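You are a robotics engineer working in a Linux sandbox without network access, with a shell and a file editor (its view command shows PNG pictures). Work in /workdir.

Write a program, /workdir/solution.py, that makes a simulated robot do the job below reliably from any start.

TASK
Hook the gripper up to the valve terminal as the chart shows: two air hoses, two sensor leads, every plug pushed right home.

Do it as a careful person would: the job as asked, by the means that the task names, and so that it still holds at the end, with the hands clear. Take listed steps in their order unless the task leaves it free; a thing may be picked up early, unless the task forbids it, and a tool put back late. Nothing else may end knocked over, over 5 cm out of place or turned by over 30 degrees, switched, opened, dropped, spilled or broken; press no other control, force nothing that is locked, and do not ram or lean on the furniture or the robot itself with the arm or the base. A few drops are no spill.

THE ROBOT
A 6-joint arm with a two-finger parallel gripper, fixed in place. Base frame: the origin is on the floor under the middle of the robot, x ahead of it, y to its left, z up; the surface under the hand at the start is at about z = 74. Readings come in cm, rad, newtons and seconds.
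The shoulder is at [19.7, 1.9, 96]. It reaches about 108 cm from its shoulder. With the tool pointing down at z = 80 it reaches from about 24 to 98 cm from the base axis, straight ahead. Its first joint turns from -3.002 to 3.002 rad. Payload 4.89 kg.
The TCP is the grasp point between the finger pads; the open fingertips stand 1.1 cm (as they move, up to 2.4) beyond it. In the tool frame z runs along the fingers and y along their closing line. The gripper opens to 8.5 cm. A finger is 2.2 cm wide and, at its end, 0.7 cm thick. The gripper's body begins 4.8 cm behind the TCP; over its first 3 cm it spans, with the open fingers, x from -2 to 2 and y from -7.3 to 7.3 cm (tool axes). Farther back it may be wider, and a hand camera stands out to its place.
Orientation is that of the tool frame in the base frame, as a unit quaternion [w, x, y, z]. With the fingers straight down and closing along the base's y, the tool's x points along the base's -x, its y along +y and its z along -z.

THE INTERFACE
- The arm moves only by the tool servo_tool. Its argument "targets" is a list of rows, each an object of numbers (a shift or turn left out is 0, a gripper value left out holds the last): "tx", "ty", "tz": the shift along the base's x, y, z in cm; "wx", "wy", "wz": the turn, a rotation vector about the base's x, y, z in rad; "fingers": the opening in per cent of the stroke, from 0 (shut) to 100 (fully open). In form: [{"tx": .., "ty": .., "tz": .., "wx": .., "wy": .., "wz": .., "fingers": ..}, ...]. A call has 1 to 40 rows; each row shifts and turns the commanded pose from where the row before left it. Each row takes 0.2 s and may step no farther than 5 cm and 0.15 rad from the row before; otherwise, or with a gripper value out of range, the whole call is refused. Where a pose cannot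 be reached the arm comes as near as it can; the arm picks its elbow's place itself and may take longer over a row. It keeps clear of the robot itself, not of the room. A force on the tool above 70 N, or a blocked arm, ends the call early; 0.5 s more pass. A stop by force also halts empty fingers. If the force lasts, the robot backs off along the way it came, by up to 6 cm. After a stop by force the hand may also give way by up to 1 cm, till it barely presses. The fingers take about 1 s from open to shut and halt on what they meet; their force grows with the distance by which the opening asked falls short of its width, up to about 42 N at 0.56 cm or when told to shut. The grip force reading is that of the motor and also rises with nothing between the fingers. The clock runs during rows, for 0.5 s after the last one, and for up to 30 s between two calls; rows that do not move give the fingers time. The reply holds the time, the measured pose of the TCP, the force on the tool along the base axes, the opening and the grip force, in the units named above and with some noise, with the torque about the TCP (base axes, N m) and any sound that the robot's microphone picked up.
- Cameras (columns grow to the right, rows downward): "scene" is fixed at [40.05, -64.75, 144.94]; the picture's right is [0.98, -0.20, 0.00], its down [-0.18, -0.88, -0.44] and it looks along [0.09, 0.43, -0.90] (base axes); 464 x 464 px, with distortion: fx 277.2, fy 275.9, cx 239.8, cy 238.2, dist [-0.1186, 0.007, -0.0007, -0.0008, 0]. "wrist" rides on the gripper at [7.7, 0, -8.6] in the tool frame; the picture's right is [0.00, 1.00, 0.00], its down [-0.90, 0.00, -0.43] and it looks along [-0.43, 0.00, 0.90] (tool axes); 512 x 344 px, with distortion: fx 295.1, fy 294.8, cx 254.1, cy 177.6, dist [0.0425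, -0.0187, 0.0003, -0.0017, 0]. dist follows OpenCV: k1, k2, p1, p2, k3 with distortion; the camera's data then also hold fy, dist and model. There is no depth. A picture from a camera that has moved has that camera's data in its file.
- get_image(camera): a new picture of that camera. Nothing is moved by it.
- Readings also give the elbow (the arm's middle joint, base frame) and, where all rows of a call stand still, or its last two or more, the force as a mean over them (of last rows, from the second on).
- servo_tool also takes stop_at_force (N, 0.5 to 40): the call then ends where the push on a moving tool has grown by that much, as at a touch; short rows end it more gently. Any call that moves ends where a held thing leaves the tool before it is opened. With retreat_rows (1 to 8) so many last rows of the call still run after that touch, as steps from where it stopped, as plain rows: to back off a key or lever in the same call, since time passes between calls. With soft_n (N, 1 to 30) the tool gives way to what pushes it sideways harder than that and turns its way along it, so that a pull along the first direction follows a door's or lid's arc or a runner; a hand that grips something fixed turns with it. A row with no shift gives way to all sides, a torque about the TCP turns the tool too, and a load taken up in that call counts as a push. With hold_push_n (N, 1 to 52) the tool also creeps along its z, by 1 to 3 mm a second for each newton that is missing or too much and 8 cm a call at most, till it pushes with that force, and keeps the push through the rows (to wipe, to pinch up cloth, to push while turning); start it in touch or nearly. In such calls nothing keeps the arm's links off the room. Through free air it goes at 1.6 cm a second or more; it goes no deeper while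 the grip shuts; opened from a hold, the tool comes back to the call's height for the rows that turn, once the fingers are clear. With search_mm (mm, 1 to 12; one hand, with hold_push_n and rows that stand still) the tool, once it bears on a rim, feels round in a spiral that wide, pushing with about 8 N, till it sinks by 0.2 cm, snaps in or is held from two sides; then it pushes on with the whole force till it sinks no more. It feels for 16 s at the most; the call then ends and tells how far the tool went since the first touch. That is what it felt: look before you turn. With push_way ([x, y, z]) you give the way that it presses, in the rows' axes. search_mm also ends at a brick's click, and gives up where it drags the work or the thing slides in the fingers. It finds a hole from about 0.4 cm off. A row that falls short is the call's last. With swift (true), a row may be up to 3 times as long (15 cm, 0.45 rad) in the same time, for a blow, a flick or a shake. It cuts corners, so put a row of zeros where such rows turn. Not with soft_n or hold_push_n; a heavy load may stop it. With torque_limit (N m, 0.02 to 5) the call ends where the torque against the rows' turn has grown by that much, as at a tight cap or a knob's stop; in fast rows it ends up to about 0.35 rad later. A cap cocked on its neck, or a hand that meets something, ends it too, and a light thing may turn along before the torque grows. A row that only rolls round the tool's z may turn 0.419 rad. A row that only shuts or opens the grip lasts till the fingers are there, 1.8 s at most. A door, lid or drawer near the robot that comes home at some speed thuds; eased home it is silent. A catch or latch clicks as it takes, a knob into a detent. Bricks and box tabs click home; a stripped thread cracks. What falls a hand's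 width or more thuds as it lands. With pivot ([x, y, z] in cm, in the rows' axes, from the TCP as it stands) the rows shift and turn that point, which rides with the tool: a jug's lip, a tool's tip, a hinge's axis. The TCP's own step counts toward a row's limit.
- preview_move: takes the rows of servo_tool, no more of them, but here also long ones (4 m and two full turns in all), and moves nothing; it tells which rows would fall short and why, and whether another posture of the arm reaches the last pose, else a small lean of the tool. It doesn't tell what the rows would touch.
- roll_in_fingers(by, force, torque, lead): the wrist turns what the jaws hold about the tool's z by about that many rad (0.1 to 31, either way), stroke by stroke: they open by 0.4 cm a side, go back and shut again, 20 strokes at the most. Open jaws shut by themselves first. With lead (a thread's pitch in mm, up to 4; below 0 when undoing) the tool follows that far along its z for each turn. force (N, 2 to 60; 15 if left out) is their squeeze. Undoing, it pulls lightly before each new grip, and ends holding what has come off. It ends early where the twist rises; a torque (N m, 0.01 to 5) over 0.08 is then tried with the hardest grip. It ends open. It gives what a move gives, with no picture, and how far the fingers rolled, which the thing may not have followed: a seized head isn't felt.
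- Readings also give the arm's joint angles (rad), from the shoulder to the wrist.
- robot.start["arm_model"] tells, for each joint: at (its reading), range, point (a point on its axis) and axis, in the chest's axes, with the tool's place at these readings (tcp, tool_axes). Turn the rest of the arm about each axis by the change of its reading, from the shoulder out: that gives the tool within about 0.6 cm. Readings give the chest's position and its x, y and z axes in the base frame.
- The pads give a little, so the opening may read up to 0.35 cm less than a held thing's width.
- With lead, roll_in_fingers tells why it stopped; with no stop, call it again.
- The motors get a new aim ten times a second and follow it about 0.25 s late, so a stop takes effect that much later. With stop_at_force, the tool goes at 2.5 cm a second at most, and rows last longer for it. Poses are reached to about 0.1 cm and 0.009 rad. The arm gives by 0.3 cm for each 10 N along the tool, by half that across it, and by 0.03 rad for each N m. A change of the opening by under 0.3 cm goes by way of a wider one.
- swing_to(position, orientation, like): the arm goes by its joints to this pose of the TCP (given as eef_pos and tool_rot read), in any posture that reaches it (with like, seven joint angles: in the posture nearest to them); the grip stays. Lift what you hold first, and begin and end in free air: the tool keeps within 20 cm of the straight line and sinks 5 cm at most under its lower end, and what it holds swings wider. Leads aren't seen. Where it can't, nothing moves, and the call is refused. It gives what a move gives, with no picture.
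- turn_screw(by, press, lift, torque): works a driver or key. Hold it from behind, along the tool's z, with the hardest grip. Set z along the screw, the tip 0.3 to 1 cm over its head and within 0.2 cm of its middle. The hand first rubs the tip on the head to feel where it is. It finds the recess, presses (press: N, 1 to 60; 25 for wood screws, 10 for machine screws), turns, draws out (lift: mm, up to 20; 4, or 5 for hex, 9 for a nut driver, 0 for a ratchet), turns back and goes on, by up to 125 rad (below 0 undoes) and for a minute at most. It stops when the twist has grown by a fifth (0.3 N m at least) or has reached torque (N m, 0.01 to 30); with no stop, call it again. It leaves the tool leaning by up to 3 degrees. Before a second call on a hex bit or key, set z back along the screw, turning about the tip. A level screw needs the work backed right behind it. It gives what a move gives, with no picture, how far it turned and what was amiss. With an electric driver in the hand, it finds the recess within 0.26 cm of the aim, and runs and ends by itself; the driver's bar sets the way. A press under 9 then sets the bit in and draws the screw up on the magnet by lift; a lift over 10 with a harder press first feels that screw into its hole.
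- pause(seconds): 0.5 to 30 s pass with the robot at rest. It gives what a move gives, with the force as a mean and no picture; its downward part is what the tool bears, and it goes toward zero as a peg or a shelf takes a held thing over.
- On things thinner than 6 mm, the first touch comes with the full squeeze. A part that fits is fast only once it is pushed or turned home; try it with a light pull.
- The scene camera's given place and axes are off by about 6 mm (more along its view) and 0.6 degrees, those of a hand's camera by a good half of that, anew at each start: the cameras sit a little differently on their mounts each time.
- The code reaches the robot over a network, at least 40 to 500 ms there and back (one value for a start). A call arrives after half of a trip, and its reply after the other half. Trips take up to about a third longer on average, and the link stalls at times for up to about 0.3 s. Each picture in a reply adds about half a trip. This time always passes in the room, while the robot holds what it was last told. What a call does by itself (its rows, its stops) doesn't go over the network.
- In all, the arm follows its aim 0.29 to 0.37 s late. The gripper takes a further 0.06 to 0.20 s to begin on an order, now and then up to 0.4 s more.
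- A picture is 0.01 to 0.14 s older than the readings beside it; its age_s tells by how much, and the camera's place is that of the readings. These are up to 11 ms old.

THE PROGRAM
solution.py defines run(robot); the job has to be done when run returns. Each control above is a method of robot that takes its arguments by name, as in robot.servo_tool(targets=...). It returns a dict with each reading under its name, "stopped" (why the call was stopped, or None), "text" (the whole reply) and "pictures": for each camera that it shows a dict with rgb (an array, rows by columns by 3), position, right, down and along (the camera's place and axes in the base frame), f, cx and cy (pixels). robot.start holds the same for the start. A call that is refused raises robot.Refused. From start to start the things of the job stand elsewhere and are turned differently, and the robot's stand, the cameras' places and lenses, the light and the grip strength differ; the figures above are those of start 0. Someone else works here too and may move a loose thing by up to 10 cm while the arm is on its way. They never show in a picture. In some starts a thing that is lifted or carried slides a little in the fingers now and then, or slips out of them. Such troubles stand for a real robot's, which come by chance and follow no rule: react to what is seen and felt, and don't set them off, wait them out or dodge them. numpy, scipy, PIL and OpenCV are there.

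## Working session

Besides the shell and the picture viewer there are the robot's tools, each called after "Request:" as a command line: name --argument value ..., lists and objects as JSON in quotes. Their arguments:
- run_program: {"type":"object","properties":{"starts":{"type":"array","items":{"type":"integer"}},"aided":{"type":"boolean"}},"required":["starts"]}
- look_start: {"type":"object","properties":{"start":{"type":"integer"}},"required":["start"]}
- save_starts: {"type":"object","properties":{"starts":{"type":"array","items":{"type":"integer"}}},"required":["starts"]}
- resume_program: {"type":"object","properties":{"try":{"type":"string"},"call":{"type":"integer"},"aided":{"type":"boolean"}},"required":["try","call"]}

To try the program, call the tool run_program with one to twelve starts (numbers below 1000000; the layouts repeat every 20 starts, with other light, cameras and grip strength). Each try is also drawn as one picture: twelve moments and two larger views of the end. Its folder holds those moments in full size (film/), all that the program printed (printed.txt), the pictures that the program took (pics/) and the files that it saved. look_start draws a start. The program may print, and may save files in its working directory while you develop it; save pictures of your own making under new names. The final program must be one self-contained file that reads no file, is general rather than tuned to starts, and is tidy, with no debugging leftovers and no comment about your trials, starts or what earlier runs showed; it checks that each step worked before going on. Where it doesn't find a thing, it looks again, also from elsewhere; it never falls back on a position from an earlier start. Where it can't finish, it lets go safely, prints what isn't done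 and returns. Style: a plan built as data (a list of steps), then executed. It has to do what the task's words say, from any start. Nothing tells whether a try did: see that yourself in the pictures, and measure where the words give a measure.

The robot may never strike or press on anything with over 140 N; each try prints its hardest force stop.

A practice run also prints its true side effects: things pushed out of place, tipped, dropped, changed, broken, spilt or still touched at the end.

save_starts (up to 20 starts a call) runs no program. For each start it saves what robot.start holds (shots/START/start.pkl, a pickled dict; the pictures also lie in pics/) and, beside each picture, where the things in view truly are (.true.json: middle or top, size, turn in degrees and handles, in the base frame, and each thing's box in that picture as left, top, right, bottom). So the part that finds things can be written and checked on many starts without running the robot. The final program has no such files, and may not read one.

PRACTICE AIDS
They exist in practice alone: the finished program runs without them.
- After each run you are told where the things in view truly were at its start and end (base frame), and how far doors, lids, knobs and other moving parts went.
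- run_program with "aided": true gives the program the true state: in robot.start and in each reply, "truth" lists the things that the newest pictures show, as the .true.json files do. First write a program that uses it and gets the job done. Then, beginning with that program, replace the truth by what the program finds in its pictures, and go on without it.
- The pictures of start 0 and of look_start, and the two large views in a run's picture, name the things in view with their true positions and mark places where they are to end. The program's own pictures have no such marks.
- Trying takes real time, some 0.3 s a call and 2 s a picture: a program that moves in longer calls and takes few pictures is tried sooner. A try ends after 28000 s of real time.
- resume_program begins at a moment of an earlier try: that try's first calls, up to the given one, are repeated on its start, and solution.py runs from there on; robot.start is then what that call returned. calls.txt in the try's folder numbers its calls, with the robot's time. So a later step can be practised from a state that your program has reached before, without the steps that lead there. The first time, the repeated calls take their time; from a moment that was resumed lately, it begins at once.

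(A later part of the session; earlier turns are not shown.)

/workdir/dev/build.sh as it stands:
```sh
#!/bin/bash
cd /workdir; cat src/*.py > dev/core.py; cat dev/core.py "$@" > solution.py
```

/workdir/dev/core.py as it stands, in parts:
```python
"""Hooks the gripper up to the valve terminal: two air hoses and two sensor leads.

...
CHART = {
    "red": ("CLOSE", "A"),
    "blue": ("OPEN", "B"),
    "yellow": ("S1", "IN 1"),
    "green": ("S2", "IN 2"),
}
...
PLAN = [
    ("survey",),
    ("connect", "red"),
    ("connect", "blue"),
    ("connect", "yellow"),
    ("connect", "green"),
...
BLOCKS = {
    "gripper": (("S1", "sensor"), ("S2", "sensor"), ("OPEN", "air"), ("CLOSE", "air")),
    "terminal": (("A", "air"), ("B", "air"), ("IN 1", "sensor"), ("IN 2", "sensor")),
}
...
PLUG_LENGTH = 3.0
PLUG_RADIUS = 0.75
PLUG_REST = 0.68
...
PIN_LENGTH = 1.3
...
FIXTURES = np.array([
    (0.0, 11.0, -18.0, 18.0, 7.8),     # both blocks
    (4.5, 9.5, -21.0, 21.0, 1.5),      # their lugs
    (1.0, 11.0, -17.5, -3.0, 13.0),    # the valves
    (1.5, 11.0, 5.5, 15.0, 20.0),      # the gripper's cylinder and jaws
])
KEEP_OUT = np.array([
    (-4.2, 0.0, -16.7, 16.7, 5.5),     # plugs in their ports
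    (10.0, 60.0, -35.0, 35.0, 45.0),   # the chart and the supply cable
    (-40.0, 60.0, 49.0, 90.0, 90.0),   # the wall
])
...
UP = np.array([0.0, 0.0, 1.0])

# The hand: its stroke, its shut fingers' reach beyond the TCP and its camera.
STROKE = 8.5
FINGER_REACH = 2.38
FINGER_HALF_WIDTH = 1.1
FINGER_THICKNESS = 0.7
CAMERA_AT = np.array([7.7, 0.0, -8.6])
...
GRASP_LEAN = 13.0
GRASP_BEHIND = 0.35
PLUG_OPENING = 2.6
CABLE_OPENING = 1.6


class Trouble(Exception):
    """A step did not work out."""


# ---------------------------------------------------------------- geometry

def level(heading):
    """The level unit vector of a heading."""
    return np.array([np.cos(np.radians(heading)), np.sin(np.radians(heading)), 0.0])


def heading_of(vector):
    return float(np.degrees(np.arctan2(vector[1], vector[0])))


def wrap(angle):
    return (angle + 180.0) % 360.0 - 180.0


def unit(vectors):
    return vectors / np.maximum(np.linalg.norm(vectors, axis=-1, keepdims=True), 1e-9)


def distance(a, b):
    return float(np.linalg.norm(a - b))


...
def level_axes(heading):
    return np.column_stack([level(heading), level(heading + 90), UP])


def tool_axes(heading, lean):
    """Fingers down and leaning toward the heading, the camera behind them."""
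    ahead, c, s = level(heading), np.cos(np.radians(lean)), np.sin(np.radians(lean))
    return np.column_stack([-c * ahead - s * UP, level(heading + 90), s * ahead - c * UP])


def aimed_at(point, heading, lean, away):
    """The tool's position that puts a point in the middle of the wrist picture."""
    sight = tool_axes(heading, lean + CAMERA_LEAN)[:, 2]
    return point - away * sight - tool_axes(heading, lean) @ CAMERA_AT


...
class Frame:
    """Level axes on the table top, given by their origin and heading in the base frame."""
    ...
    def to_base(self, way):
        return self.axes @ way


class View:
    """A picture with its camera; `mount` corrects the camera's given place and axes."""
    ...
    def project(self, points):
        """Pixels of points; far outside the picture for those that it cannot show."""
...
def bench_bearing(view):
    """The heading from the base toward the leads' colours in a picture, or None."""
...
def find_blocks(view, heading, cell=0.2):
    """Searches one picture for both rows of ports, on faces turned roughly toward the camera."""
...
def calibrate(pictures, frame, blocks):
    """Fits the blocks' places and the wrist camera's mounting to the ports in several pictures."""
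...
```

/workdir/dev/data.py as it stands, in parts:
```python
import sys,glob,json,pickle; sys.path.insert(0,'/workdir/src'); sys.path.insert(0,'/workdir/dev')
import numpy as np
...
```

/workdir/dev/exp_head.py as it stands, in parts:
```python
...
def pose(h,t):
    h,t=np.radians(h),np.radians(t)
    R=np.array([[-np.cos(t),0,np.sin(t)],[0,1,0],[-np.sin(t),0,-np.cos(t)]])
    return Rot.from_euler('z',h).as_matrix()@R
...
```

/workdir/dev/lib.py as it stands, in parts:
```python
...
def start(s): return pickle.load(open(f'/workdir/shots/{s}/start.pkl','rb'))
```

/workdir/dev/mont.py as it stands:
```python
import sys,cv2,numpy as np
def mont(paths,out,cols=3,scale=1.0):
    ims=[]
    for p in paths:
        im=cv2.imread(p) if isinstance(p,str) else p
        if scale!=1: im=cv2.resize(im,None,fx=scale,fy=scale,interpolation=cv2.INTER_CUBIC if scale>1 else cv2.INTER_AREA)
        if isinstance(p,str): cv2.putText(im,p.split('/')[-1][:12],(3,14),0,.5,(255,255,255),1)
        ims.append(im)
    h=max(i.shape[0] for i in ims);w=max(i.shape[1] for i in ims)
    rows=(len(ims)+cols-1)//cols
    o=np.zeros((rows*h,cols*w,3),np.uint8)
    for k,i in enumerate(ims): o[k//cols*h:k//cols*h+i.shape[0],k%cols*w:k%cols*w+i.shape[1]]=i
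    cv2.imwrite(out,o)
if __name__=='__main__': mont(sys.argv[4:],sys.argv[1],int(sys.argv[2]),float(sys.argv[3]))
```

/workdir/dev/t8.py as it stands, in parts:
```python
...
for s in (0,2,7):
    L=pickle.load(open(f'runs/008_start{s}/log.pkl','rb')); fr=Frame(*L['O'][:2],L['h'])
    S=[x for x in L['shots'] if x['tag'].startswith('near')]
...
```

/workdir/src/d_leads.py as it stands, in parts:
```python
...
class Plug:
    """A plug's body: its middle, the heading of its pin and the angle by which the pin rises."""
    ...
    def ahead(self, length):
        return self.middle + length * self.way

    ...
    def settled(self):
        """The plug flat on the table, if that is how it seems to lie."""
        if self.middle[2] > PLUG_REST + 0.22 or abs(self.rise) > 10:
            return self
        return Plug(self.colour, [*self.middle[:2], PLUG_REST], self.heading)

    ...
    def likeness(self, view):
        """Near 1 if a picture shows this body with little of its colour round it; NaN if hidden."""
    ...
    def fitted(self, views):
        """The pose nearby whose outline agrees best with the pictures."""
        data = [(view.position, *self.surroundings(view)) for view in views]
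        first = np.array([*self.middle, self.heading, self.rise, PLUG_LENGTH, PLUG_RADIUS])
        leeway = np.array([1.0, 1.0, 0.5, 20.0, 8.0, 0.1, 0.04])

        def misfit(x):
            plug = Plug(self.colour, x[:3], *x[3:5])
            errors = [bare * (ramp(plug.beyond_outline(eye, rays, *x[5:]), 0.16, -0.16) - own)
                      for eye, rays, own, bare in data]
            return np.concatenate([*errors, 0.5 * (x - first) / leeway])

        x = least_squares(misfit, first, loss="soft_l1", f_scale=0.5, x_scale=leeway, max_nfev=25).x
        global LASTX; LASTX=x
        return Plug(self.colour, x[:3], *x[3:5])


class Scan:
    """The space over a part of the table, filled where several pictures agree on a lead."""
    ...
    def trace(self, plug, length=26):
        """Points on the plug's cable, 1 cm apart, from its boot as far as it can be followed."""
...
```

```bash
cd /workdir && python - <<'E'
p='/workdir/src/d_leads.py'; s=open(p).read()
s=s.replace("        global LASTX; LASTX=x\n","")
s=s.replace("if self.middle[2] > PLUG_REST + 0.22 or abs(self.rise) > 10:","if self.middle[2] > PLUG_REST + 0.3:")
s=s.replace("self.rise, PLUG_LENGTH, PLUG_RADIUS])","self.rise, PLUG_LENGTH - 0.15, PLUG_RADIUS])")
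open(p,'w').write(s)
E
cat > src/e_hand.py <<'E'
# ---------------------------------------------------------------- the hand

def hand_outline():
    """Points on the nearly shut hand, its camera and the wrist, in the tool frame."""
    sections = np.array([(FINGER_REACH, 1.1, 2.0), (0.0, 1.2, 2.8), (-2.0, 1.6, 4.6), (-4.5, 2.0, 6.5), (-8.4, 2.5, 6.5)])
    rim = np.array([(x, y) for x in (-1, 0, 1) for y in np.linspace(-1, 1, 7)])
    points = [(x * np.interp(-z, -sections[:, 0], sections[:, 1]), y * np.interp(-z, -sections[:, 0], sections[:, 2]), z)
              for z in np.linspace(FINGER_REACH, -8.4, 10) for x, y in rim]
    points += [6.3 * level(turn) + z * UP for z in (-8.5, -12, -16, -20) for turn in range(0, 360, 20)]
    points += [CAMERA_AT + corner for corner in itertools.product((-2, 2.5), (-4.5, 0, 4.5), (1.0, -4.0))]
    return np.array(points)


HAND = hand_outline()


def clearance(points, boxes):
    """The least distance from any of the points to any of the boxes."""
    points = points.reshape(-1, 1, 3)
    outside = np.stack([np.maximum(boxes[:, 0] - points[..., 0], points[..., 0] - boxes[:, 1]),
                        np.maximum(boxes[:, 2] - points[..., 1], points[..., 1] - boxes[:, 3]),
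                        points[..., 2] - boxes[:, 4]], -1)
    return float(np.linalg.norm(np.maximum(outside, 0), axis=-1).min())


class Grasp:
    """A pose of the hand, with the opening that it comes down with."""

    def __init__(self, position, heading, lean, opening):
        self.position, self.heading, self.lean, self.opening = position, heading, lean, opening
        self.axes = tool_axes(heading, lean)

    @classmethod
    def of_plug(cls, plug):
        """Across the plug's body, so deep that the fingertips just meet a table under it."""
        lean = GRASP_LEAN + np.clip(plug.rise, -GRASP_LEAN, 15)
        c, s = np.cos(np.radians(lean)), np.sin(np.radians(lean))
        depth = FINGER_REACH + (FINGER_HALF_WIDTH * s - PLUG_REST) / c
        return cls(plug.ahead(-GRASP_BEHIND) - depth * tool_axes(plug.heading, lean)[:, 2], plug.heading, lean, PLUG_OPENING)

    @classmethod
    def of_cable(cls, point, heading):
        tips = point[2] - 0.9 if point[2] > 1.4 else 0.0
        return cls(np.array([*point[:2], tips + FINGER_REACH]), heading, 0.0, CABLE_OPENING)

    def shifted(self, by):
        return Grasp(self.position + by, self.heading, self.lean, self.opening)

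    def room(self):
        """How far the hand stays from all that is fixed."""
        return clearance(self.position + HAND @ self.axes.T, np.vstack([FIXTURES, KEEP_OUT]))

    def finger_room(self, clutter):
        """How far the fingers, and the gap between them, stay from these points on the way down."""
        tips = self.position + FINGER_REACH * self.axes[:, 2]
        along, aside, up = ((clutter - tips) @ level_axes(self.heading)).T
        behind = np.clip(up, 0, 3) * np.tan(np.radians(self.lean))
        gaps = np.maximum(np.maximum(along, -along - behind) - FINGER_HALF_WIDTH,
                          np.abs(aside) - self.opening / 2 - FINGER_THICKNESS)
        return float(gaps[up > -0.7].min(initial=np.inf))


def towed(chain, ways, lengths):
    """Where a chain of points lies once its first point is drawn each way by each length."""
    links = np.linalg.norm(np.diff(chain, axis=0), axis=1)
    chains = np.tile(chain, (len(ways), 1, 1))
    for length in np.arange(0.5, max(lengths) + 0.1, 0.5):
        chains[:, 0] = chain[0] + length * ways
        for i, link in enumerate(links):
            chains[:, i + 1] = chains[:, i] + link * unit(chains[:, i + 1] - chains[:, i])
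        if length in lengths:
            yield from ((length * way, points.copy()) for way, points in zip(ways, chains))


# --------------------------------------------------------------------- arm

class Arm:
    """Moves the tool by position, heading and lean in a frame, and takes pictures."""

    def __init__(self, robot):
        self.robot = robot
        self.reading = robot.start
        self.mount = np.zeros(6)
        self.work_in(Frame())

    def work_in(self, frame):
        self.frame = frame
        self.take(self.reading)
        self.aim = (self.position, self.axes)

    def take(self, reading):
        w, x, y, z = reading["tool_rot"]
        self.reading = reading
        self.position = self.frame.point(reading["eef_pos"])
        self.axes = self.frame.axes.T @ Rotation.from_quat([x, y, z, w]).as_matrix()
        self.opening = reading["grip_width"]

    def servo(self, rows, **options):
        """Runs rows; returns why they were stopped, or None."""
        self.take(self.robot.servo_tool(targets=rows, **options))
        if self.reading["stopped"] or "hold_push_n" in options:
            self.aim = (self.position, self.axes)
        return self.reading["stopped"]

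    def neutral(self, position):
        """The heading at which the last joint stands in the middle of its range."""
        outward = (position - self.frame.point(FIRST_JOINT))[:2]
        return heading_of(outward) - np.degrees(np.arcsin(min(1.0, WRIST_OFFSET / np.linalg.norm(outward))))

    def unwound(self, heading, position):
        neutral = self.neutral(position)
        return neutral + wrap(heading - neutral)

    def reaches(self, grasp):
        radius = np.linalg.norm((grasp.position - self.frame.point(np.zeros(3)))[:2])
        return 28 < radius < 95 and abs(wrap(grasp.heading - self.neutral(grasp.position))) < 150

    def move(self, position, heading=None, lean=None, opening=None, step=4.0, force=None):
        """Goes straight to a pose, `step` cm a row; returns why it stopped, or None."""
        here, axes = self.aim
        turn = self.unwound(heading_of(axes[:, 1]) - 90, here)
        tilt = np.degrees(np.arctan2(axes[:, 2] @ level(turn), -axes[2, 2]))
        heading = turn if heading is None else self.unwound(heading, position)
        lean = tilt if lean is None else lean
        count = int(max(distance(position, here) / step, np.hypot(heading - turn, lean - tilt) / 7)) + 1
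        rows = []
        for part in np.arange(1, count + 1) / count:
            goal = tool_axes(turn + part * (heading - turn), tilt + part * (lean - tilt))
            values = [*self.frame.to_base((position - here) / count),
                      *self.frame.to_base(Rotation.from_matrix(goal @ axes.T).as_rotvec())]
            rows.append(dict(zip(("tx", "ty", "tz", "wx", "wy", "wz"), map(float, values))))
            axes = goal
        if opening is not None:
            rows[0]["fingers"] = float(opening / STROKE * 100)
        options = {"stop_at_force": force} if force else {}
        self.aim = (np.array(position, float), axes)
        for first in range(0, count, 38):
            stopped = self.servo(rows[first:first + 38] + [{}] * (first + 38 >= count), **options)
            if stopped:
                return stopped
        return None

    def shift(self, by, **options):
        return self.move(self.aim[0] + by, **options)

    def rise_to(self, height):
        if self.aim[0][2] < height:
            self.move(np.array([*self.aim[0][:2], height]))

    def grip(self, opening):
        self.servo([{"fingers": float(opening / STROKE * 100)}])

    def press_into(self, way, force, spiral_mm):
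        """Pushes along a way and feels round for a hole; tells whether something snapped in."""
        self.servo([{}] * 3, hold_push_n=force, push_way=self.frame.to_base(way).tolist(), search_mm=spiral_mm)
        return "snap" in self.reading["text"]

    def look(self):
        view = View(self.robot.get_image(camera="wrist")["pictures"]["wrist"], self.frame, self.mount)
        reach = np.interp(self.opening, (3.0, STROKE), (FINGER_REACH, 1.1))
        tips = np.array([(FINGER_HALF_WIDTH + 0.2, side * max(self.opening / 2 - 0.3, 0.3), reach + 0.3) for side in (-1, 1)])
        (left, row), (right, _) = np.maximum(view.project(self.position + tips @ self.axes.T), 0).astype(int)
        view.hidden[row:, :left] = view.hidden[row:, right:] = True
        return view


E
python - <<'E'
p='/workdir/src/a_head.py'; s=open(p).read()
s=s.replace('''# The hand: its stroke''','''# The arm: a point on its first joint's axis, and how far its wrist stands beside that axis.
FIRST_JOINT = np.array([6.0, 0.0, 0.0])
WRIST_OFFSET = 13.8

# The hand: its stroke''')
s=s.replace('''CABLE_OPENING = 1.6
''','''CABLE_OPENING = 1.6

# Heights of the TCP: to look down from, to pass over everything, and to carry a plug.
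LOOK_HEIGHT = 26.0
PASS_HEIGHT = 23.0
CARRY_HEIGHT = 10.5

# Forces in N: that end a careful move, that push a plug home, and that try it.
GUARD_FORCE = 7.0
PUSH_FORCE = 20.0
PULL_FORCE = 4.0
''')
open(p,'w').write(s)
E
cat > src/f_job.py <<'E'
# --------------------------------------------------------------------- job

class Job:
    """The steps of the plan.

    Once the ports are found, all is in the bench frame: its origin lies on the table between
    the two blocks, x points into their port faces and y along them to the left.
    """

    STATIONS = [(0, -27), (0, 27), (-8, 0), (10, -33), (10, 33), (-14, -27), (-14, 27)]

    def __init__(self, robot):
        self.robot = robot
        self.arm = Arm(robot)
        self.homes = {}      # port: where a plug sits when it is right home
        self.seated = set()  # ports with their plug home
        self.last_seen = {}  # colour: where a loose plug of it was seen

    def missing(self, colour):
        return [port for port in CHART[colour] if port not in self.seated]

    # ------------------------------------------------------------ the ports

    def survey(self):
        """Finds the ports and sets up the bench frame."""
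        arm = self.arm
        bearing = bench_bearing(View(self.robot.start["pictures"]["scene"], arm.frame))
        bearings = [b for b in (bearing, heading_of(arm.position)) if b is not None]
        for turn, bearing in itertools.product((0, -25, 25), bearings + [np.mean(bearings)]):
            arm.move(45 * level(bearing) + 34 * UP, bearing + turn, 25, STROKE)
            view = arm.look()
            blocks = find_blocks(view, bearing + turn)
            if len(blocks) == len(BLOCKS) and abs(wrap(blocks["gripper"].heading - blocks["terminal"].heading)) < 20:
                try:
                    return self.measure(view, blocks)
                except Trouble as trouble:
                    print(f"looking again: {trouble}")
        raise Trouble("the ports were not found")

    def measure(self, first, blocks):
        arm = self.arm

        def middle_and_heading():
            left, right = blocks["gripper"].middle, blocks["terminal"].middle
            return left, right, (left + right) / 2, heading_of(left - right) - 90

        left, right, middle, heading = middle_and_heading()
        if abs(wrap(heading - blocks["gripper"].heading)) > 20:
            raise Trouble("the two rows of ports are not side by side")
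        pictures = [first.picture]
        for point, turn, lean, away in ((middle, 0, 25, 30), (left, -30, 30, 21), (left, 10, 5, 22),
                                        (right, -10, 5, 22), (right, 30, 30, 21)):
            arm.move(aimed_at(point, heading + turn, lean, away), heading + turn, lean)
            pictures.append(arm.look().picture)
        blocks, arm.mount = calibrate(pictures, arm.frame, blocks)
        _, _, middle, heading = middle_and_heading()
        bench = Frame(*middle[:2], heading)
        for colour, ports in CHART.items():
            for port, block in itertools.product(ports, blocks.values()):
                if port in block.ports:
                    home = bench.point(block.ports[port] - block.inward * PLUG_LENGTH / 2 + arm.frame.origin)
                    self.homes[port] = Plug(colour, home, block.heading - heading)
        arm.work_in(bench)

    # -------------------------------------------------------- finding plugs

    def scan(self, centre):
        """Looks down on a part of the table from three places."""
        self.arm.rise_to(PASS_HEIGHT)
        x, y = np.clip(centre[0] - 6, -17, -3), np.clip(centre[1], -38, 33)
        places = [np.array([x + dx, y + dy, LOOK_HEIGHT]) for dx, dy in ((-4, -7), (5, 0), (-4, 7))]
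        views = []
        for place in places if self.arm.position[1] < y else places[::-1]:
            self.arm.move(place, 0, -8, STROKE)
            views.append(self.arm.look())
        scan = Scan(views, (x + 6, y))
        for colour, points in scan.points.items():
            low = points[points[:, 2] < 1.5]
            if len(low) > 300 and colour not in self.last_seen:
                self.last_seen[colour] = low[low[:, 0] > np.percentile(low[:, 0], 80)].mean(axis=0)
        return scan

    def loose_plugs(self, scan, colour):
        seated = [self.homes[port].middle for port in CHART[colour] if port in self.seated]
        return [plug for plug in scan.plugs(colour) if all(distance(plug.middle, home) > 1.2 for home in seated)]

    def find(self, colour):
        """A scan, the loose plug of a lead that goes in next, and its port.

        The far port is served first, with the plug that lies toward it: so the lead is not
        twisted, and its other plug stays in the open.
        """
        ports = self.missing(colour)
        centres = [self.last_seen[colour]] if colour in self.last_seen else []
        centres += sorted(self.STATIONS, key=lambda station: abs(station[1] - centres[0][1]) if centres else 0)
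        for centre in centres:
            scan = self.scan(centre)
            plugs = self.loose_plugs(scan, colour)[:len(ports)]
            if not plugs:
                continue
            middle = np.mean([plug.middle for plug in plugs], axis=0)
            if len(plugs) < len(ports) or np.any(np.abs(middle[:2] - centre[:2]) > (12, 9)):
                scan = self.scan(middle)
                plugs = self.loose_plugs(scan, colour)[:len(ports)]
            if plugs:
                port = max(ports, key=lambda name: abs(self.homes[name].middle[1] - middle[1]))
                plugs.sort(key=lambda plug: distance(plug.middle[1], self.homes[port].middle[1] * 10))
                self.last_seen[colour] = plugs[0].middle
                return scan, plugs[0], port
        raise Trouble(f"no loose {colour} plug was found")

    # ------------------------------------------------------- freeing a plug

    def within_reach(self, plug, clutter, margin=0.0):
        """Whether the hand can take a plug without meeting anything else."""
        grasp = Grasp.of_plug(plug)
        over_pin = np.linalg.norm((clutter - plug.ahead(PLUG_LENGTH / 2 + 0.4))[:, :2], axis=1) < 0.7 + margin
        return (self.arm.reaches(grasp) and grasp.room() > 0.6 + margin
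                and grasp.finger_room(clutter) > 0.1 + margin and not np.any(clutter[over_pin, 2] > plug.middle[2] - 0.6))

    def clutter_round(self, scan, plug, cable):
        """The points of all leads but this plug and the given stretch of its cable."""
        line = np.array([plug.ahead(length) for length in np.arange(-2.5, 1.6, 0.3)])
        clutter = scan.clutter(plug.colour, np.vstack([line, cable, (cable[1:] + cable[:-1]) / 2]))
        along, aside, _ = np.abs((clutter - plug.ahead(0.1)) @ level_axes(plug.heading)).T
        return clutter[(along > 2.9) | (aside > 1.1)]

    def plan_tow(self, scan, plug):
        """The grasp on a plug's cable and the pull that bring the plug best into the open."""
        cable = scan.trace(plug)
        others = self.clutter_round(scan, plug, cable)
        best, lowest = None, np.inf
        for i in range(1, len(cable) - 1):
            tangent = heading_of(cable[i - 1] - cable[i + 1])
            near = self.clutter_round(scan, plug, cable[max(i - 3, 0):i + 4])
            grasps = [Grasp.of_cable(cable[i], tangent + turn) for turn in (0, 180)]
            grasps = [g for g in grasps if self.arm.reaches(g) and g.room() > 0.6 and g.finger_room(near) > 0.1]
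            if not grasps:
                continue
            grasp = min(grasps, key=lambda g: abs(wrap(g.heading)))
            chain = np.vstack([cable[i::-1], plug.ahead(0.5)]) * [1, 1, 0]
            ways = np.array([level(tangent + 180 + turn) for turn in range(-80, 81, 16)])
            for pull, moved in towed(chain, ways, (4, 6, 8, 11, 14, 17, 20)):
                length = np.linalg.norm(pull)
                cost = length * (1.5 + 0.5 * unit(pull) @ level(tangent)) + 0.4 * i + 3 * grasp.position[2]
                there = Plug(plug.colour, moved[-1] + UP * PLUG_REST, heading_of(moved[-1] - moved[-2]))
                if cost > lowest or there.middle[0] < -18 or abs(there.middle[1]) > 40:
                    continue
                path = [grasp.shifted(part * pull + UP) for part in (0.33, 0.67, 1)]
                if not all(self.arm.reaches(g) and g.room() > 0.6 and g.position[0] > -30 for g in path):
                    continue
                cost += 12 * sum(not self.within_reach(there, others, margin) for margin in (0, 0.7, 1.5))
                cost += 4 * sum(g.finger_room(others) < 0 for g in path)
                if cost < lowest:
                    best, lowest = (grasp, pull, there), cost
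        if best is None:
            raise Trouble(f"the hand cannot get at the {plug.colour} plug or its cable")
        return best

    def tow(self, scan, plug):
        """Draws a plug into the open by its cable."""
        arm = self.arm
        grasp, pull, there = self.plan_tow(scan, plug)
        self.hover(grasp)
        self.close_on(grasp)
        if not (arm.shift(1.5 * UP, force=GUARD_FORCE) or arm.shift(pull, step=2, force=GUARD_FORCE)):
            arm.shift(-1.3 * UP, step=0.5, force=GUARD_FORCE)
        arm.grip(CABLE_OPENING + 0.4)
        self.last_seen[plug.colour] = there.middle

    # ------------------------------------------------------ handling a plug

    def hover(self, grasp):
        self.arm.move(np.array([*grasp.position[:2], PASS_HEIGHT]), grasp.heading, grasp.lean, grasp.opening)
        if self.arm.move(grasp.position + 6 * UP):
            raise Trouble("the hand met something on its way down")

    def close_on(self, grasp):
        arm = self.arm
        arm.move(grasp.position + 3 * UP, grasp.heading, force=GUARD_FORCE) or arm.move(grasp.position, step=0.3, force=GUARD_FORCE)
        if distance(arm.position, grasp.position) > 0.35:
            raise Trouble("the fingers met something on their way down")
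        arm.grip(0)

    def holding(self):
        return 1.1 < self.arm.opening < 1.8

    def pick(self, scan, plug):
        """Takes a plug from the table; returns the grasp."""
        self.hover(Grasp.of_plug(plug))
        view = self.arm.look()
        if not plug.likeness(view) > 0.4:
            raise Trouble(f"the {plug.colour} plug is no longer where it was")
        grasp = Grasp.of_plug(plug.fitted([*scan.views, view]).settled())
        self.close_on(grasp)
        if not self.holding():
            self.arm.grip(PLUG_OPENING)
            raise Trouble(f"the fingers did not close on the {plug.colour} plug alone")
        return grasp

    def carry(self, goal, heading, lean):
        """Takes the held plug round in front of the blocks and down to a pose."""
        arm = self.arm
        x, y, z = arm.aim[0]
        height, lane = max(CARRY_HEIGHT, z), -14.0
        for place, turn in (((x, y, height), None), ((lane, y, height), 0), ((lane, goal[1], height), None),
                            ((*goal[:2], height), heading), (goal, None)):
            stopped = arm.move(np.array(place), turn, None if turn is None else lean, step=2, force=GUARD_FORCE)
            if not self.holding():
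                raise Trouble("the plug slipped out of the fingers")
            if stopped:
                raise Trouble("the plug or its cable caught on something")

    def insert(self, port):
        """Pushes the held plug home, tries it with a light pull and lets go."""
        arm, home = self.arm, self.homes[port]
        seat = Grasp.of_plug(home)
        before = seat.position - (PIN_LENGTH + 1.0) * home.way
        self.carry(before, seat.heading, seat.lean)
        for spiral_mm in (5, 10):
            snapped = arm.press_into(home.way, PUSH_FORCE, spiral_mm)
            deepest = arm.position
            if snapped or (seat.position - deepest) @ home.way < 0.4:
                stopped = arm.shift(-0.8 * home.way, step=0.1, force=PULL_FORCE)
                if stopped and self.holding() and (deepest - arm.position) @ home.way < 0.3:
                    self.seated.add(port)
                    arm.grip(PLUG_OPENING - 0.2)
                    arm.shift(8 * UP - 1.5 * home.way)
                    return
            arm.move(before, seat.heading, seat.lean, step=0.5, force=2 * GUARD_FORCE)
            if not self.holding():
                raise Trouble("the plug slipped out of the fingers")
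        raise Trouble(f"the plug did not snap into {port}")

    def put_down(self, grasp):
        """Lays a held plug back where it was taken, or else straight down, and opens."""
        if self.holding():
            try:
                self.carry(grasp.position + 0.1 * UP, grasp.heading, grasp.lean)
            except Trouble:
                self.arm.move(np.array([*self.arm.aim[0][:2], grasp.position[2] + 0.1]), step=1, force=PULL_FORCE)
        self.last_seen[grasp.colour] = self.arm.position
        self.arm.grip(PLUG_OPENING)

    # ------------------------------------------------------------ the steps

    def connect(self, colour):
        """Plugs in both ends of a lead."""
        for _ in range(14):
            if not self.missing(colour):
                return
            scan, plug, port = self.find(colour)
            try:
                if self.within_reach(plug, self.clutter_round(scan, plug, scan.trace(plug, 3))):
                    self.plug_in(scan, plug, port)
                else:
                    self.tow(scan, plug)
            except Trouble as trouble:
                print(f"trying again: {trouble}")
        if self.missing(colour):
            raise Trouble(f"the {colour} lead would not go in")

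    def plug_in(self, scan, plug, port):
        grasp = self.pick(scan, plug)
        try:
            self.insert(port)
        except Trouble:
            self.put_down(grasp)
            self.last_seen[plug.colour] = self.arm.position
            raise

    def inspect(self):
        """Looks whether every plug sits home, and sees to those that do not."""
        for _ in range(3):
            scan = self.scan((-6, 0))
            for port, home in self.homes.items():
                seen = home.fitted(scan.views)
                if distance(seen.middle, home.middle) > 0.6 or not np.nanmean([*map(seen.likeness, scan.views)]) > 0.4:
                    self.seated.discard(port)
            if len(self.seated) == len(self.homes):
                return
            for colour in CHART:
                self.connect(colour)

    def withdraw(self):
        """Lets go and lifts the hand clear."""
        if self.homes:
            self.arm.grip(max(self.arm.opening, PLUG_OPENING))
            self.arm.rise_to(LOOK_HEIGHT)


def run(robot):
    job = Job(robot)
    for name, *arguments in PLAN:
        try:
            getattr(job, name)(*arguments)
        except (Trouble, robot.Refused) as trouble:
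            print(f"{' '.join([name, *arguments])}: {trouble}")
            if not job.homes:
                break
    job.withdraw()
    undone = [f"{colour} plug in {port}" for colour in CHART for port in job.missing(colour)]
    print("Not done: " + ", ".join(undone) if undone else "All eight plugs are home.")
E
sed -i '/self.last_seen\[grasp.colour\]/d' src/f_job.py
cat > dev/logger.py <<'E'


# ---- dev logging
import pickle, time, traceback
LOG = {'ev': []}
def _say(*a): LOG.setdefault('txt', []).append(' '.join(str(x) for x in a))
def _r(x, n=2): return np.round(np.asarray(x, float), n).tolist()
_look = Arm.look
def look(self):
    v = _look(self)
    LOG['ev'].append(dict(k='pic', pic=v.picture, hidden=np.packbits(v.hidden), pos=self.position, axes=self.axes, opening=self.opening, t=self.reading['t'], tag=LOG.get('tag')))
    v.n = len(LOG['ev']) - 1
    return v
Arm.look = look
_servo = Arm.servo
def servo(self, rows, **o):
    st = _servo(self, rows, **o); r = self.reading
    LOG['calls'] = LOG.get('calls', 0) + 1
    if st or 'heard' in r['text']: _say('      stop', r['t'], _r(self.position), 'w', self.opening, 'F', _r(np.array(r['force']) @ self.frame.axes, 1), [l for l in r['text'].split('\n') if l.startswith(('heard', 'the tool went'))], str(st)[:75])
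    return st
Arm.servo = servo
def _wrap(name, before=None, after=None):
    f = getattr(Job, name)
    def g(self, *a):
        LOG['tag'] = name
        if before: before(self, *a)
        try: r = f(self, *a)
        except Trouble as t:
            _say('   !!', name, self.arm.reading['t'], t); raise
        if after: after(self, r, *a)
        return r
    setattr(Job, name, g)
def _p(p): return f"{p.colour} {_r(p.middle,1)} h{p.heading:.0f} r{p.rise:.0f}"
_wrap('find', after=lambda s, r, c: _say(f"t{s.arm.reading['t']:.0f} find", _p(r[1]), '->', r[2], 'pics', [v.n for v in r[0].views]))
_wrap('scan', after=lambda s, r, c: LOG['ev'].append(dict(k='scan', views=[v.n for v in r.views], corner=r.corner)))
_wrap('plan_tow', after=lambda s, r, *a: _say('   tow', _r(r[0].position, 1), f'h{r[0].heading:.0f}', 'pull', _r(r[1], 1), 'to', _p(r[2])))
_wrap('close_on', after=lambda s, r, g: (_say('   grip', s.arm.opening, 'err', _r((s.arm.position - g.position) @ level_axes(g.heading)), 'F', s.arm.reading['force'], 'pic', s.arm.look().n)))
_wrap('carry', after=lambda s, r, g, *a: _say('   carried', s.arm.opening, 'err', _r(s.arm.position - g), 'pic', s.arm.look().n))
_wrap('tow'); _wrap('pick'); _wrap('put_down'); _wrap('insert')
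_press = Arm.press_into
def press_into(self, way, f, sp):
    p0, t0 = self.position, self.reading['t']; r = _press(self, way, f, sp)
    _say('   press', r, f"{self.reading['t']-t0:.1f}s", 'off', _r(self.aim[0] - LOG['seat']), 'pic', self.look().n)
    return r
Arm.press_into = press_into
_ins = Job.insert
def insert(self, port):
    LOG['seat'] = Grasp.of_plug(self.homes[port]).position
    return _ins(self, port)
Job.insert = insert
_init = Job.__init__
def init(self, robot): _init(self, robot); LOG['job'] = self
Job.__init__ = init
_run = run
def run(robot):
    try: _run(robot)
    except Exception: _say(traceback.format_exc()); print(traceback.format_exc()[-600:])
    job = LOG.pop('job')
    LOG.update(origin=job.arm.frame.origin, heading=heading_of(job.arm.frame.axes[:, 0]), mount=job.arm.mount, homes={k: (p.colour, p.middle, p.heading) for k, p in job.homes.items()})
    for e in LOG['ev']:
        if e['k'] == 'pic': e['pic'] = dict(e['pic'], rgb=cv2.imencode('.png', e['pic']['rgb'])[1])
    pickle.dump(LOG, open('log.pkl', 'wb')); open('log.txt', 'w').write('\n'.join(LOG['txt']) + '\n')
E
dev/build.sh dev/logger.py && python -c "import solution" && wc -l dev/core.py
```

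```text
972 dev/core.py
```

Request:
run_program --starts '[2]'

```text
start 2: the program ran to its end; ended at 666 s after 360 calls; force stops 0; side effects: none; picture: runs/010_start2/film.png
truly, at the start (base frame, cm): yellow sensor lead middle [69.2, -1.6, 74.3]; yellow plug middle [79.8, -6.9, 74.6], turned -97.0 degrees; yellow plug middle [79.2, -11.6, 74.6], turned -97.0 degrees; blue air hose middle [53.1, -1.6, 74.2]; blue plug middle [63.9, -6.9, 74.7], turned -127.0 degrees; blue plug middle [61.0, -10.7, 74.7], turned -127.0 degrees; red air hose middle [31.2, -31.7, 74.5]; red plug middle [43.0, -34.2, 74.7], turned -112.0 degrees; red plug middle [40.9, -38.6, 74.7], turned -114.0 degrees; green sensor lead middle [30.8, -41.2, 74.3]; green plug middle [41.8, -49.9, 74.6], turned -138.0 degrees; green plug middle [38.1, -53.1, 74.6], turned -138.0 degrees
truly, at the end (base frame, cm): yellow sensor lead middle [53.6, -20.0, 76.8]; yellow plug middle [70.0, -19.5, 78.5], turned -135.0 degrees; yellow plug middle [50.3, -39.1, 78.5], turned -136.0 degrees; blue air hose middle [51.1, -22.9, 76.8]; blue plug middle [64.9, -24.6, 78.5], turned -135.0 degrees; blue plug middle [52.9, -36.6, 78.5], turned -136.0 degrees; red air hose middle [51.0, -22.5, 76.4]; red plug middle [62.4, -27.2, 78.5], turned -135.0 degrees; red plug middle [55.4, -34.1, 78.5], turned -135.0 degrees; green sensor lead middle [50.3, -23.6, 76.8]; green plug middle [67.4, -22.0, 78.5], turned -134.0 degrees; green plug middle [47.8, -41.7, 78.5], turned -135.0 degrees; hook-up chart middle [85.4, -43.6, 92.8], turned -124.0 degrees
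trying again: the plug slipped out of the fingers
loat(opening / STROKE * 100)}])
    ~~~~~~~~~~^^^^^^^^^^^^^^^^^^^^^^^^^^^^^^^^^^^^^^^^^^^^^^
  File "solution.py", line 989, in servo
    st = _servo(self, rows, **o); r = self.reading
  File "solution.py", line 604, in servo
    self.take(self.robot.servo_tool(targets=rows, **options))
              ~~~~~~~~~~~~~~~~~~~~~^^^^^^^^^^^^^^^^^^^^^^^^^
    return self._answer()
           ~~~~~~~~~~~~^^
Refused: 100.35294117647058 is not a number from 0 to 100
```

```bash
cd /workdir; cut -c1-210 runs/010_start2/log.txt | head -70
```

```text
t27 find red [-10.1, -13.9, 0.7] h23 r0 -> CLOSE pics [10, 11, 12]
   grip 1.6 err [-0.09, -0.04, 0.04] F [-0.3, 1.3, 3.8] pic 15
   carried 1.6 err [-0.03, -0.09, -0.14] pic 16
      stop 66.8 [-2.17, 4.92, 6.4] w 1.6 F [-0.9, 0.5, -1.1] ['the tool went since the first touch: [0.71, -0.65, 0.09]', 'heard: snap'] stopped in row 3: it sank and bears again, or is held from two sides; the
   press True 5.6s off [0.12, 0.01, 0.03] pic 17
      stop 68.4 [-2.17, 4.92, 6.4] w 1.6 F [0.4, -0.5, -0.1] [] stopped in row 5: the force on the tool changed by as much as was asked; th
t78 find red [-9.8, -15.5, 0.7] h-54 r0 -> A pics [18, 19, 20]
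   tow [-11.6, -12.5, 2.4] h-62 pull [-2.8, 5.3, 0.0] to red [-12.5, -10.8, 0.7] h-61 r0
   grip 0.38 err [-0.0, -0.11, 0.17] F [0.1, -0.3, -0.6] pic 22
t106 find red [-12.9, -10.3, 0.7] h-62 r0 -> A pics [23, 24, 25]
   tow [-14.6, -7.2, 2.4] h-62 pull [-2.9, 5.3, 0.0] to red [-15.6, -5.5, 0.7] h-62 r0
   grip 0.41 err [-0.14, -0.11, 0.13] F [0.0, -0.4, 0.1] pic 27
t133 find red [-15.9, -5.3, 0.7] h-67 r0 -> A pics [28, 29, 30]
   grip 1.59 err [-0.1, -0.1, 0.07] F [-0.3, -0.9, 0.0] pic 33
   carried 1.4 err [-0.13, 0.13, 0.06] pic 34
      stop 168.8 [-2.21, -4.89, 6.9] w 1.4 F [-0.3, 0.0, -0.6] ['the tool went since the first touch: [0.9, -1.08, 0.47]', 'heard: snap'] stopped in row 3: it sank and bears again, or is held from two sides; th
   press True 7.7s off [0.08, 0.02, 0.53] pic 35
      stop 170.3 [-2.22, -4.89, 6.89] w 1.4 F [0.0, 0.3, 0.8] [] stopped in row 4: the force on the tool changed by as much as was asked; th
t180 find blue [-13.9, 15.5, 0.7] h8 r0 -> B pics [36, 37, 38]
   grip 1.6 err [0.06, 0.02, 0.04] F [0.7, 0.9, 1.0] pic 41
   carried 1.6 err [0.01, 0.01, -0.0] pic 42
      stop 219.3 [-2.01, -8.49, 6.51] w 1.6 F [-1.9, 0.1, 0.3] ['the tool went since the first touch: [0.68, -0.71, 0.11]', 'heard: snap'] stopped in row 3: it sank and bears again, or is held from two sides; t
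   press True 5.4s off [0.27, 0.01, 0.14] pic 43
      stop 220.7 [-2.01, -8.49, 6.51] w 1.6 F [0.7, -0.1, 0.0] [] stopped in row 4: the force on the tool changed by as much as was asked; th
t230 find blue [-15.4, 15.1, 0.7] h75 r0 -> OPEN pics [44, 45, 46]
   grip 1.58 err [-0.01, -0.02, 0.1] F [-0.1, 0.0, -0.3] pic 49
   carried 1.58 err [0.04, 0.01, 0.02] pic 50
      stop 266.1 [-2.2, 8.59, 6.54] w 1.58 F [-1.5, -0.4, 0.2] ['the tool went since the first touch: [0.74, -0.67, 0.13]', 'heard: snap'] stopped in row 3: it sank and bears again, or is held from two sides; t
   press True 5.1s off [0.08, 0.08, 0.17] pic 51
      stop 267.7 [-2.21, 8.57, 6.53] w 1.58 F [0.2, -1.3, 0.4] [] stopped in row 5: the force on the tool changed by as much as was asked; th
t277 find yellow [-0.4, 27.6, 0.7] h36 r0 -> IN 1 pics [52, 53, 54]
   tow [-3.3, 25.6, 2.4] h32 pull [-7.7, -2.2, 0.0] to yellow [-7.1, 24.6, 0.7] h19 r0
   grip 0.28 err [-0.05, -0.08, 0.03] F [-0.8, -0.6, 2.5] pic 56
t304 find yellow [-8.1, 25.2, 0.7] h43 r0 -> IN 1 pics [57, 58, 59]
   tow [-10.6, 22.8, 2.4] h39 pull [-4.7, -3.7, 0.0] to yellow [-12.2, 21.6, 0.7] h40 r0
   grip 0.31 err [0.02, -0.07, 0.02] F [0.8, -1.8, 2.4] pic 61
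t332 find yellow [-12.3, 21.1, 0.7] h39 r0 -> IN 1 pics [62, 63, 64]
   tow [-15.0, 18.9, 2.4] h33 pull [-5.0, -3.3, 0.0] to yellow [-16.7, 17.9, 0.7] h34 r0
   grip 0.27 err [0.14, -0.12, 0.02] F [-0.7, -1.8, 2.4] pic 66
t358 find yellow [-16.9, 17.1, 0.7] h32 r0 -> IN 1 pics [67, 68, 69]
   grip 1.47 err [0.08, -0.01, 0.04] F [-1.1, -1.4, 1.0] pic 72
   carried 1.47 err [0.1, 0.08, 0.07] pic 73
      stop 401.9 [-2.08, -12.1, 6.55] w 1.47 F [-1.3, -0.8, -0.8] ['the tool went since the first touch: [0.51, -0.53, 0.09]', 'heard: snap'] stopped in row 3: it sank and bears again, or is held from two sides
   press True 6.2s off [0.2, 0.01, 0.18] pic 74
      stop 403.3 [-2.08, -12.08, 6.55] w 1.47 F [-0.7, -0.3, 0.1] [] stopped in row 3: the force on the tool changed by as much as was asked; th
t413 find yellow [-6.0, 25.6, 0.7] h93 r0 -> S1 pics [75, 76, 77]
   tow [-10.6, 14.6, 2.4] h47 pull [-13.4, 4.2, 0.0] to yellow [-11.4, 17.2, 0.7] h16 r0
   grip 0.36 err [-0.03, -0.09, 0.04] F [-1.0, 0.6, 0.4] pic 79
      stop 432.9 [-21.35, 17.91, 4.07] w 0.36 F [2.7, -3.4, -0.3] [] stopped in row 8: the force on the tool changed by as much as was asked; th
t442 find yellow [-18.8, 24.4, 0.7] h118 r0 -> S1 pics [80, 81, 82]
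   grip 1.54 err [0.17, -0.1, 0.02] F [2.4, -0.6, 5.1] pic 85
   carried 1.31 err [-0.27, 0.18, -0.28] pic 86
      stop 486.4 [-2.03, 15.7, 6.75] w 1.31 F [-2.5, 2.2, 1.8] ['the tool went since the first touch: [0.89, -1.09, 0.65]', 'heard: snap'] stopped in row 3: it sank and bears again, or is held from two sides; t
   press True 10.9s off [0.26, -0.0, 0.38] pic 87
      stop 487.9 [-2.04, 15.73, 6.74] w 1.31 F [0.1, -0.3, 0.8] [] stopped in row 4: the force on the tool changed by as much as was asked; th
t498 find green [0.1, -25.8, 0.7] h-2 r0 -> S2 pics [88, 89, 90]
   grip 1.5 err [0.1, -0.09, 0.04] F [0.8, 0.6, 0.8] pic 93
   carried 1.32 err [0.03, -0.04, -0.04] pic 94
      stop 550.5 [-2.04, 12.09, 6.84] w 1.32 F [-0.9, -0.8, 0.8] ['the tool went since the first touch: [0.95, -0.91, 0.49]', 'heard: snap'] stopped in row 3: it sank and bears again, or is held from two sides;
   press True 7.5s off [0.24, -0.01, 0.47] pic 95
      stop 552.0 [-2.06, 12.12, 6.84] w 1.32 F [-0.1, 0.6, -0.4] [] stopped in row 4: the force on the tool changed by as much as was asked; th
t562 find green [-6.2, -21.1, 0.7] h-65 r0 -> IN 2 pics [96, 97, 98]
   tow [-10.7, -11.6, 2.4] h-59 pull [-11.0, -0.9, 0.0] to green [-11.1, -14.0, 0.7] h-32 r0
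   grip 0.36 err [-0.03, 0.0, 0.09] F [-0.5, 0.8, 0.9] pic 100
t592 find green [-19.2, -19.5, 0.7] h-94 r0 -> IN 2 pics [101, 102, 103]
   grip 1.48 err [0.05, -0.07, 0.06] F [0.6, 0.0, -0.3] pic 106
      stop 608.9 [-19.2, -18.79, 10.25] w 0.02 F [-0.1, -0.4, -0.1] [] stopped in row 5: the held thing left the tool; the commanded pose is now t
   !! carry 608.9 the plug slipped out of the fingers
   !! insert 608.9 the plug slipped out of the fingers
t619 find green [-20.5, -19.4, 0.7] h-99 r0 -> IN 2 pics [107, 108, 109]
```

View /workdir/runs/010_start2/film.png

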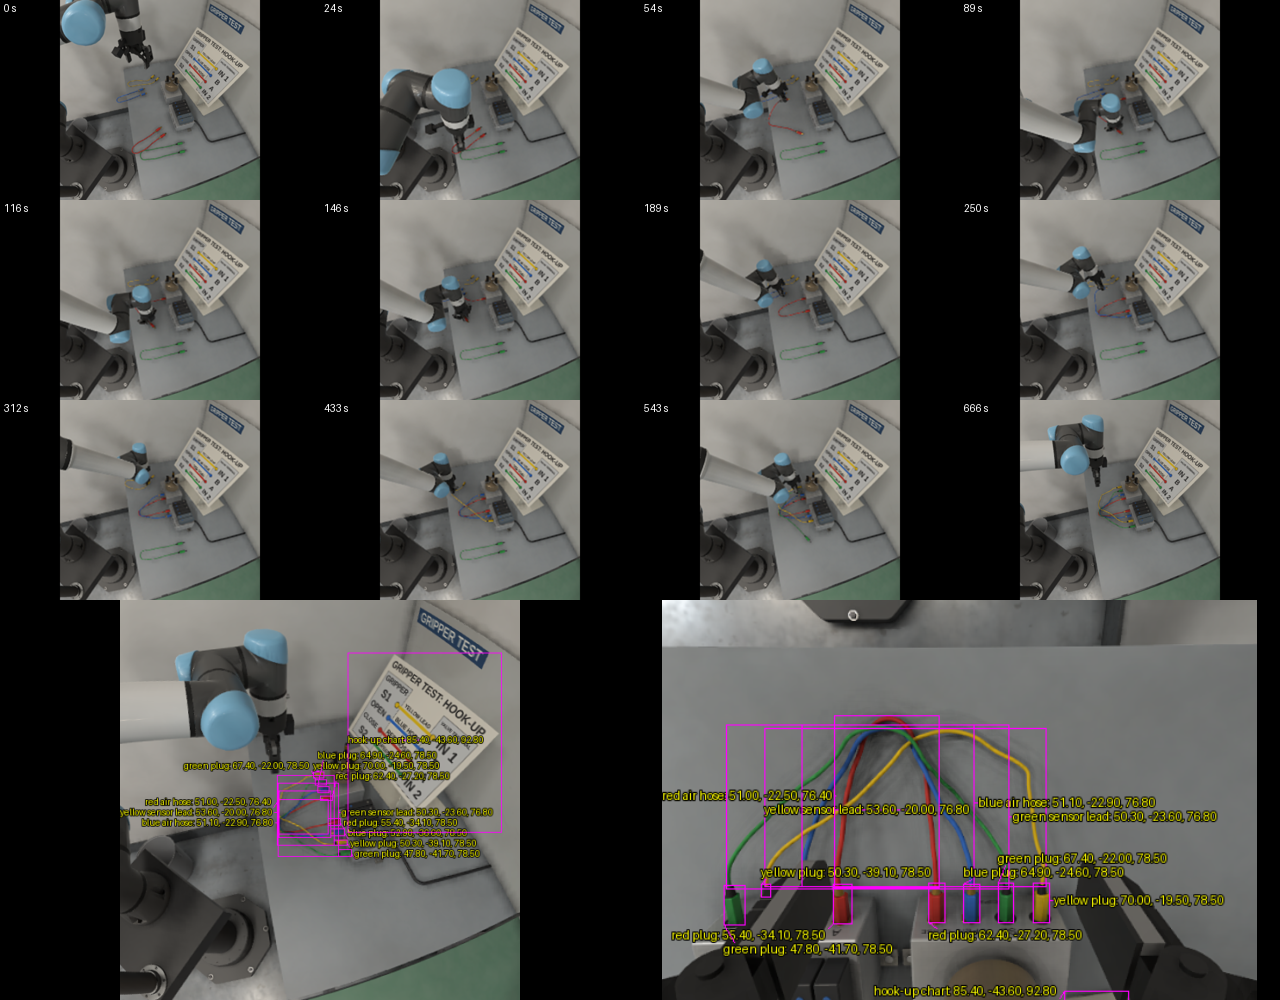

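```bash
cd /workdir && cat > dev/lg.py <<'E'
import sys,pickle,glob; sys.path.insert(0,'/workdir/dev')
from core import *
from mont import mont
class Log:
    def __init__(s,d):
        d=glob.glob(f'/workdir/runs/{d}')[0]
        s.L=L=pickle.load(open(d+'/log.pkl','rb')); s.frame=Frame(*L['origin'][:2],L['heading']); s.ev=L['ev']
        s.homes={k:Plug(*v) for k,v in L['homes'].items()}
    def view(s,n):
        e=s.ev[n]; p=dict(e['pic'],rgb=cv2.imdecode(e['pic']['rgb'],1)); v=View(p,s.frame,s.L['mount'])
        v.hidden=np.unpackbits(e['hidden']).reshape(v.hidden.shape).astype(bool); return v
    def img(s,n,crop=None,scale=1):
        im=s.view(n).rgb[...,::-1].copy()
        if crop: im=im[crop[1]:crop[3],crop[0]:crop[2]]
        im=cv2.resize(im,None,fx=scale,fy=scale,interpolation=cv2.INTER_CUBIC); im=cv2.convertScaleAbs(im,alpha=125/np.median(s.view(n).rgb[:200]))
        cv2.putText(im,str(n),(3,14),0,.5,(255,255,255),1); return im
    def scan(s,n):
        e=next(e for e in s.ev if e['k']=='scan' and n in e['views'])
        return Scan([s.view(i) for i in e['views']],e['corner']-Scan.LOW)
    def job(s):
        j=Job.__new__(Job); j.arm=Arm.__new__(Arm); j.arm.frame=s.frame; j.homes=s.homes; j.seated=set(); j.last_seen={}; return j
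BGR=dict(red=(0,0,255),blue=(255,80,0),yellow=(0,220,255),green=(0,200,0))
def plan(sc,marks=(),S=12):
    H,W=int(42*S),int(44*S); im=np.full((H,W,3),60,np.uint8)
    px=lambda p:(int((sc.corner[1]+44-p[1])*S),int((sc.corner[0]+42-p[0])*S))
    for b in np.vstack([FIXTURES,KEEP_OUT]): cv2.rectangle(im,px((b[0],b[2])),px((b[1],b[3])),(130,130,130))
    for c,P in sc.points.items():
        for p in P[np.argsort(P[:,2])]: cv2.circle(im,px(p),1,tuple(int(x*(.55+.45*min(p[2]/5,1))+(90 if p[2]>5.5 else 0)) for x in BGR[c]),-1)
    for m in marks:
        if isinstance(m,Plug): cv2.arrowedLine(im,px(m.ahead(-1.5)),px(m.ahead(2.8)),(255,255,255),1)
        elif isinstance(m,Grasp):
            t=m.position+FINGER_REACH*m.axes[:,2]; w=m.opening/2+.7
            cv2.polylines(im,[np.int32([px(t+level_axes(m.heading)@[x*1.1,y*w,0]) for x,y in((1,1),(1,-1),(-1,-1),(-1,1))])],True,(255,0,255))
        else:
            for p in m: cv2.circle(im,px(p),2,(255,255,255),-1)
    return im
E
cat > dev/t9.py <<'E'
from lg import *
L=Log('010_start2'); j=L.job()
ims=[L.img(n,(176,120,336,344),1.65) for n in (15,16,33,34,85,86,93,94)]
mont(ims,'/workdir/v/b.png',8,.9)
out=[]
for n,c in ((18,'red'),(23,'red'),(57,'yellow'),(62,'yellow'),(75,'yellow'),(96,'green')):
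    sc=L.scan(n); ps=[p for p in sc.plugs(c) if p.middle[2]<3]; p=min(ps,key=lambda p:abs(p.middle[1])); g=Grasp.of_plug(p); cl=j.clutter_round(sc,p,sc.trace(p,3))
    print(n,p.middle.round(1),j.arm.reaches(g),round(g.room(),2),round(g.finger_room(cl),2))
    out.append(plan(sc,[p,g,sc.trace(p)]))
mont(out,'/workdir/v/a.png',3)
a,b=cv2.imread('/workdir/v/a.png'),cv2.imread('/workdir/v/b.png'); mont([a,b],'/workdir/v/a.png',1); x=cv2.imread('/workdir/v/a.png'); cv2.imwrite('/workdir/v/a.png',x[:a.shape[0]+b.shape[0]])
E
cd dev && python t9.py
```

```text
18 [ -9.8 -15.5   0.7] True 1.24 -0.89
23 [-12.9 -10.3   0.7] True 3.65 -0.87
57 [-8.1 25.2  0.7] True 2.87 -0.88
62 [-12.3  21.1   0.7] True 4.38 -0.89
75 [-6.  25.6  0.7] True 0.96 -0.82
96 [ -6.2 -21.1   0.7] True 0.0 3.83
```

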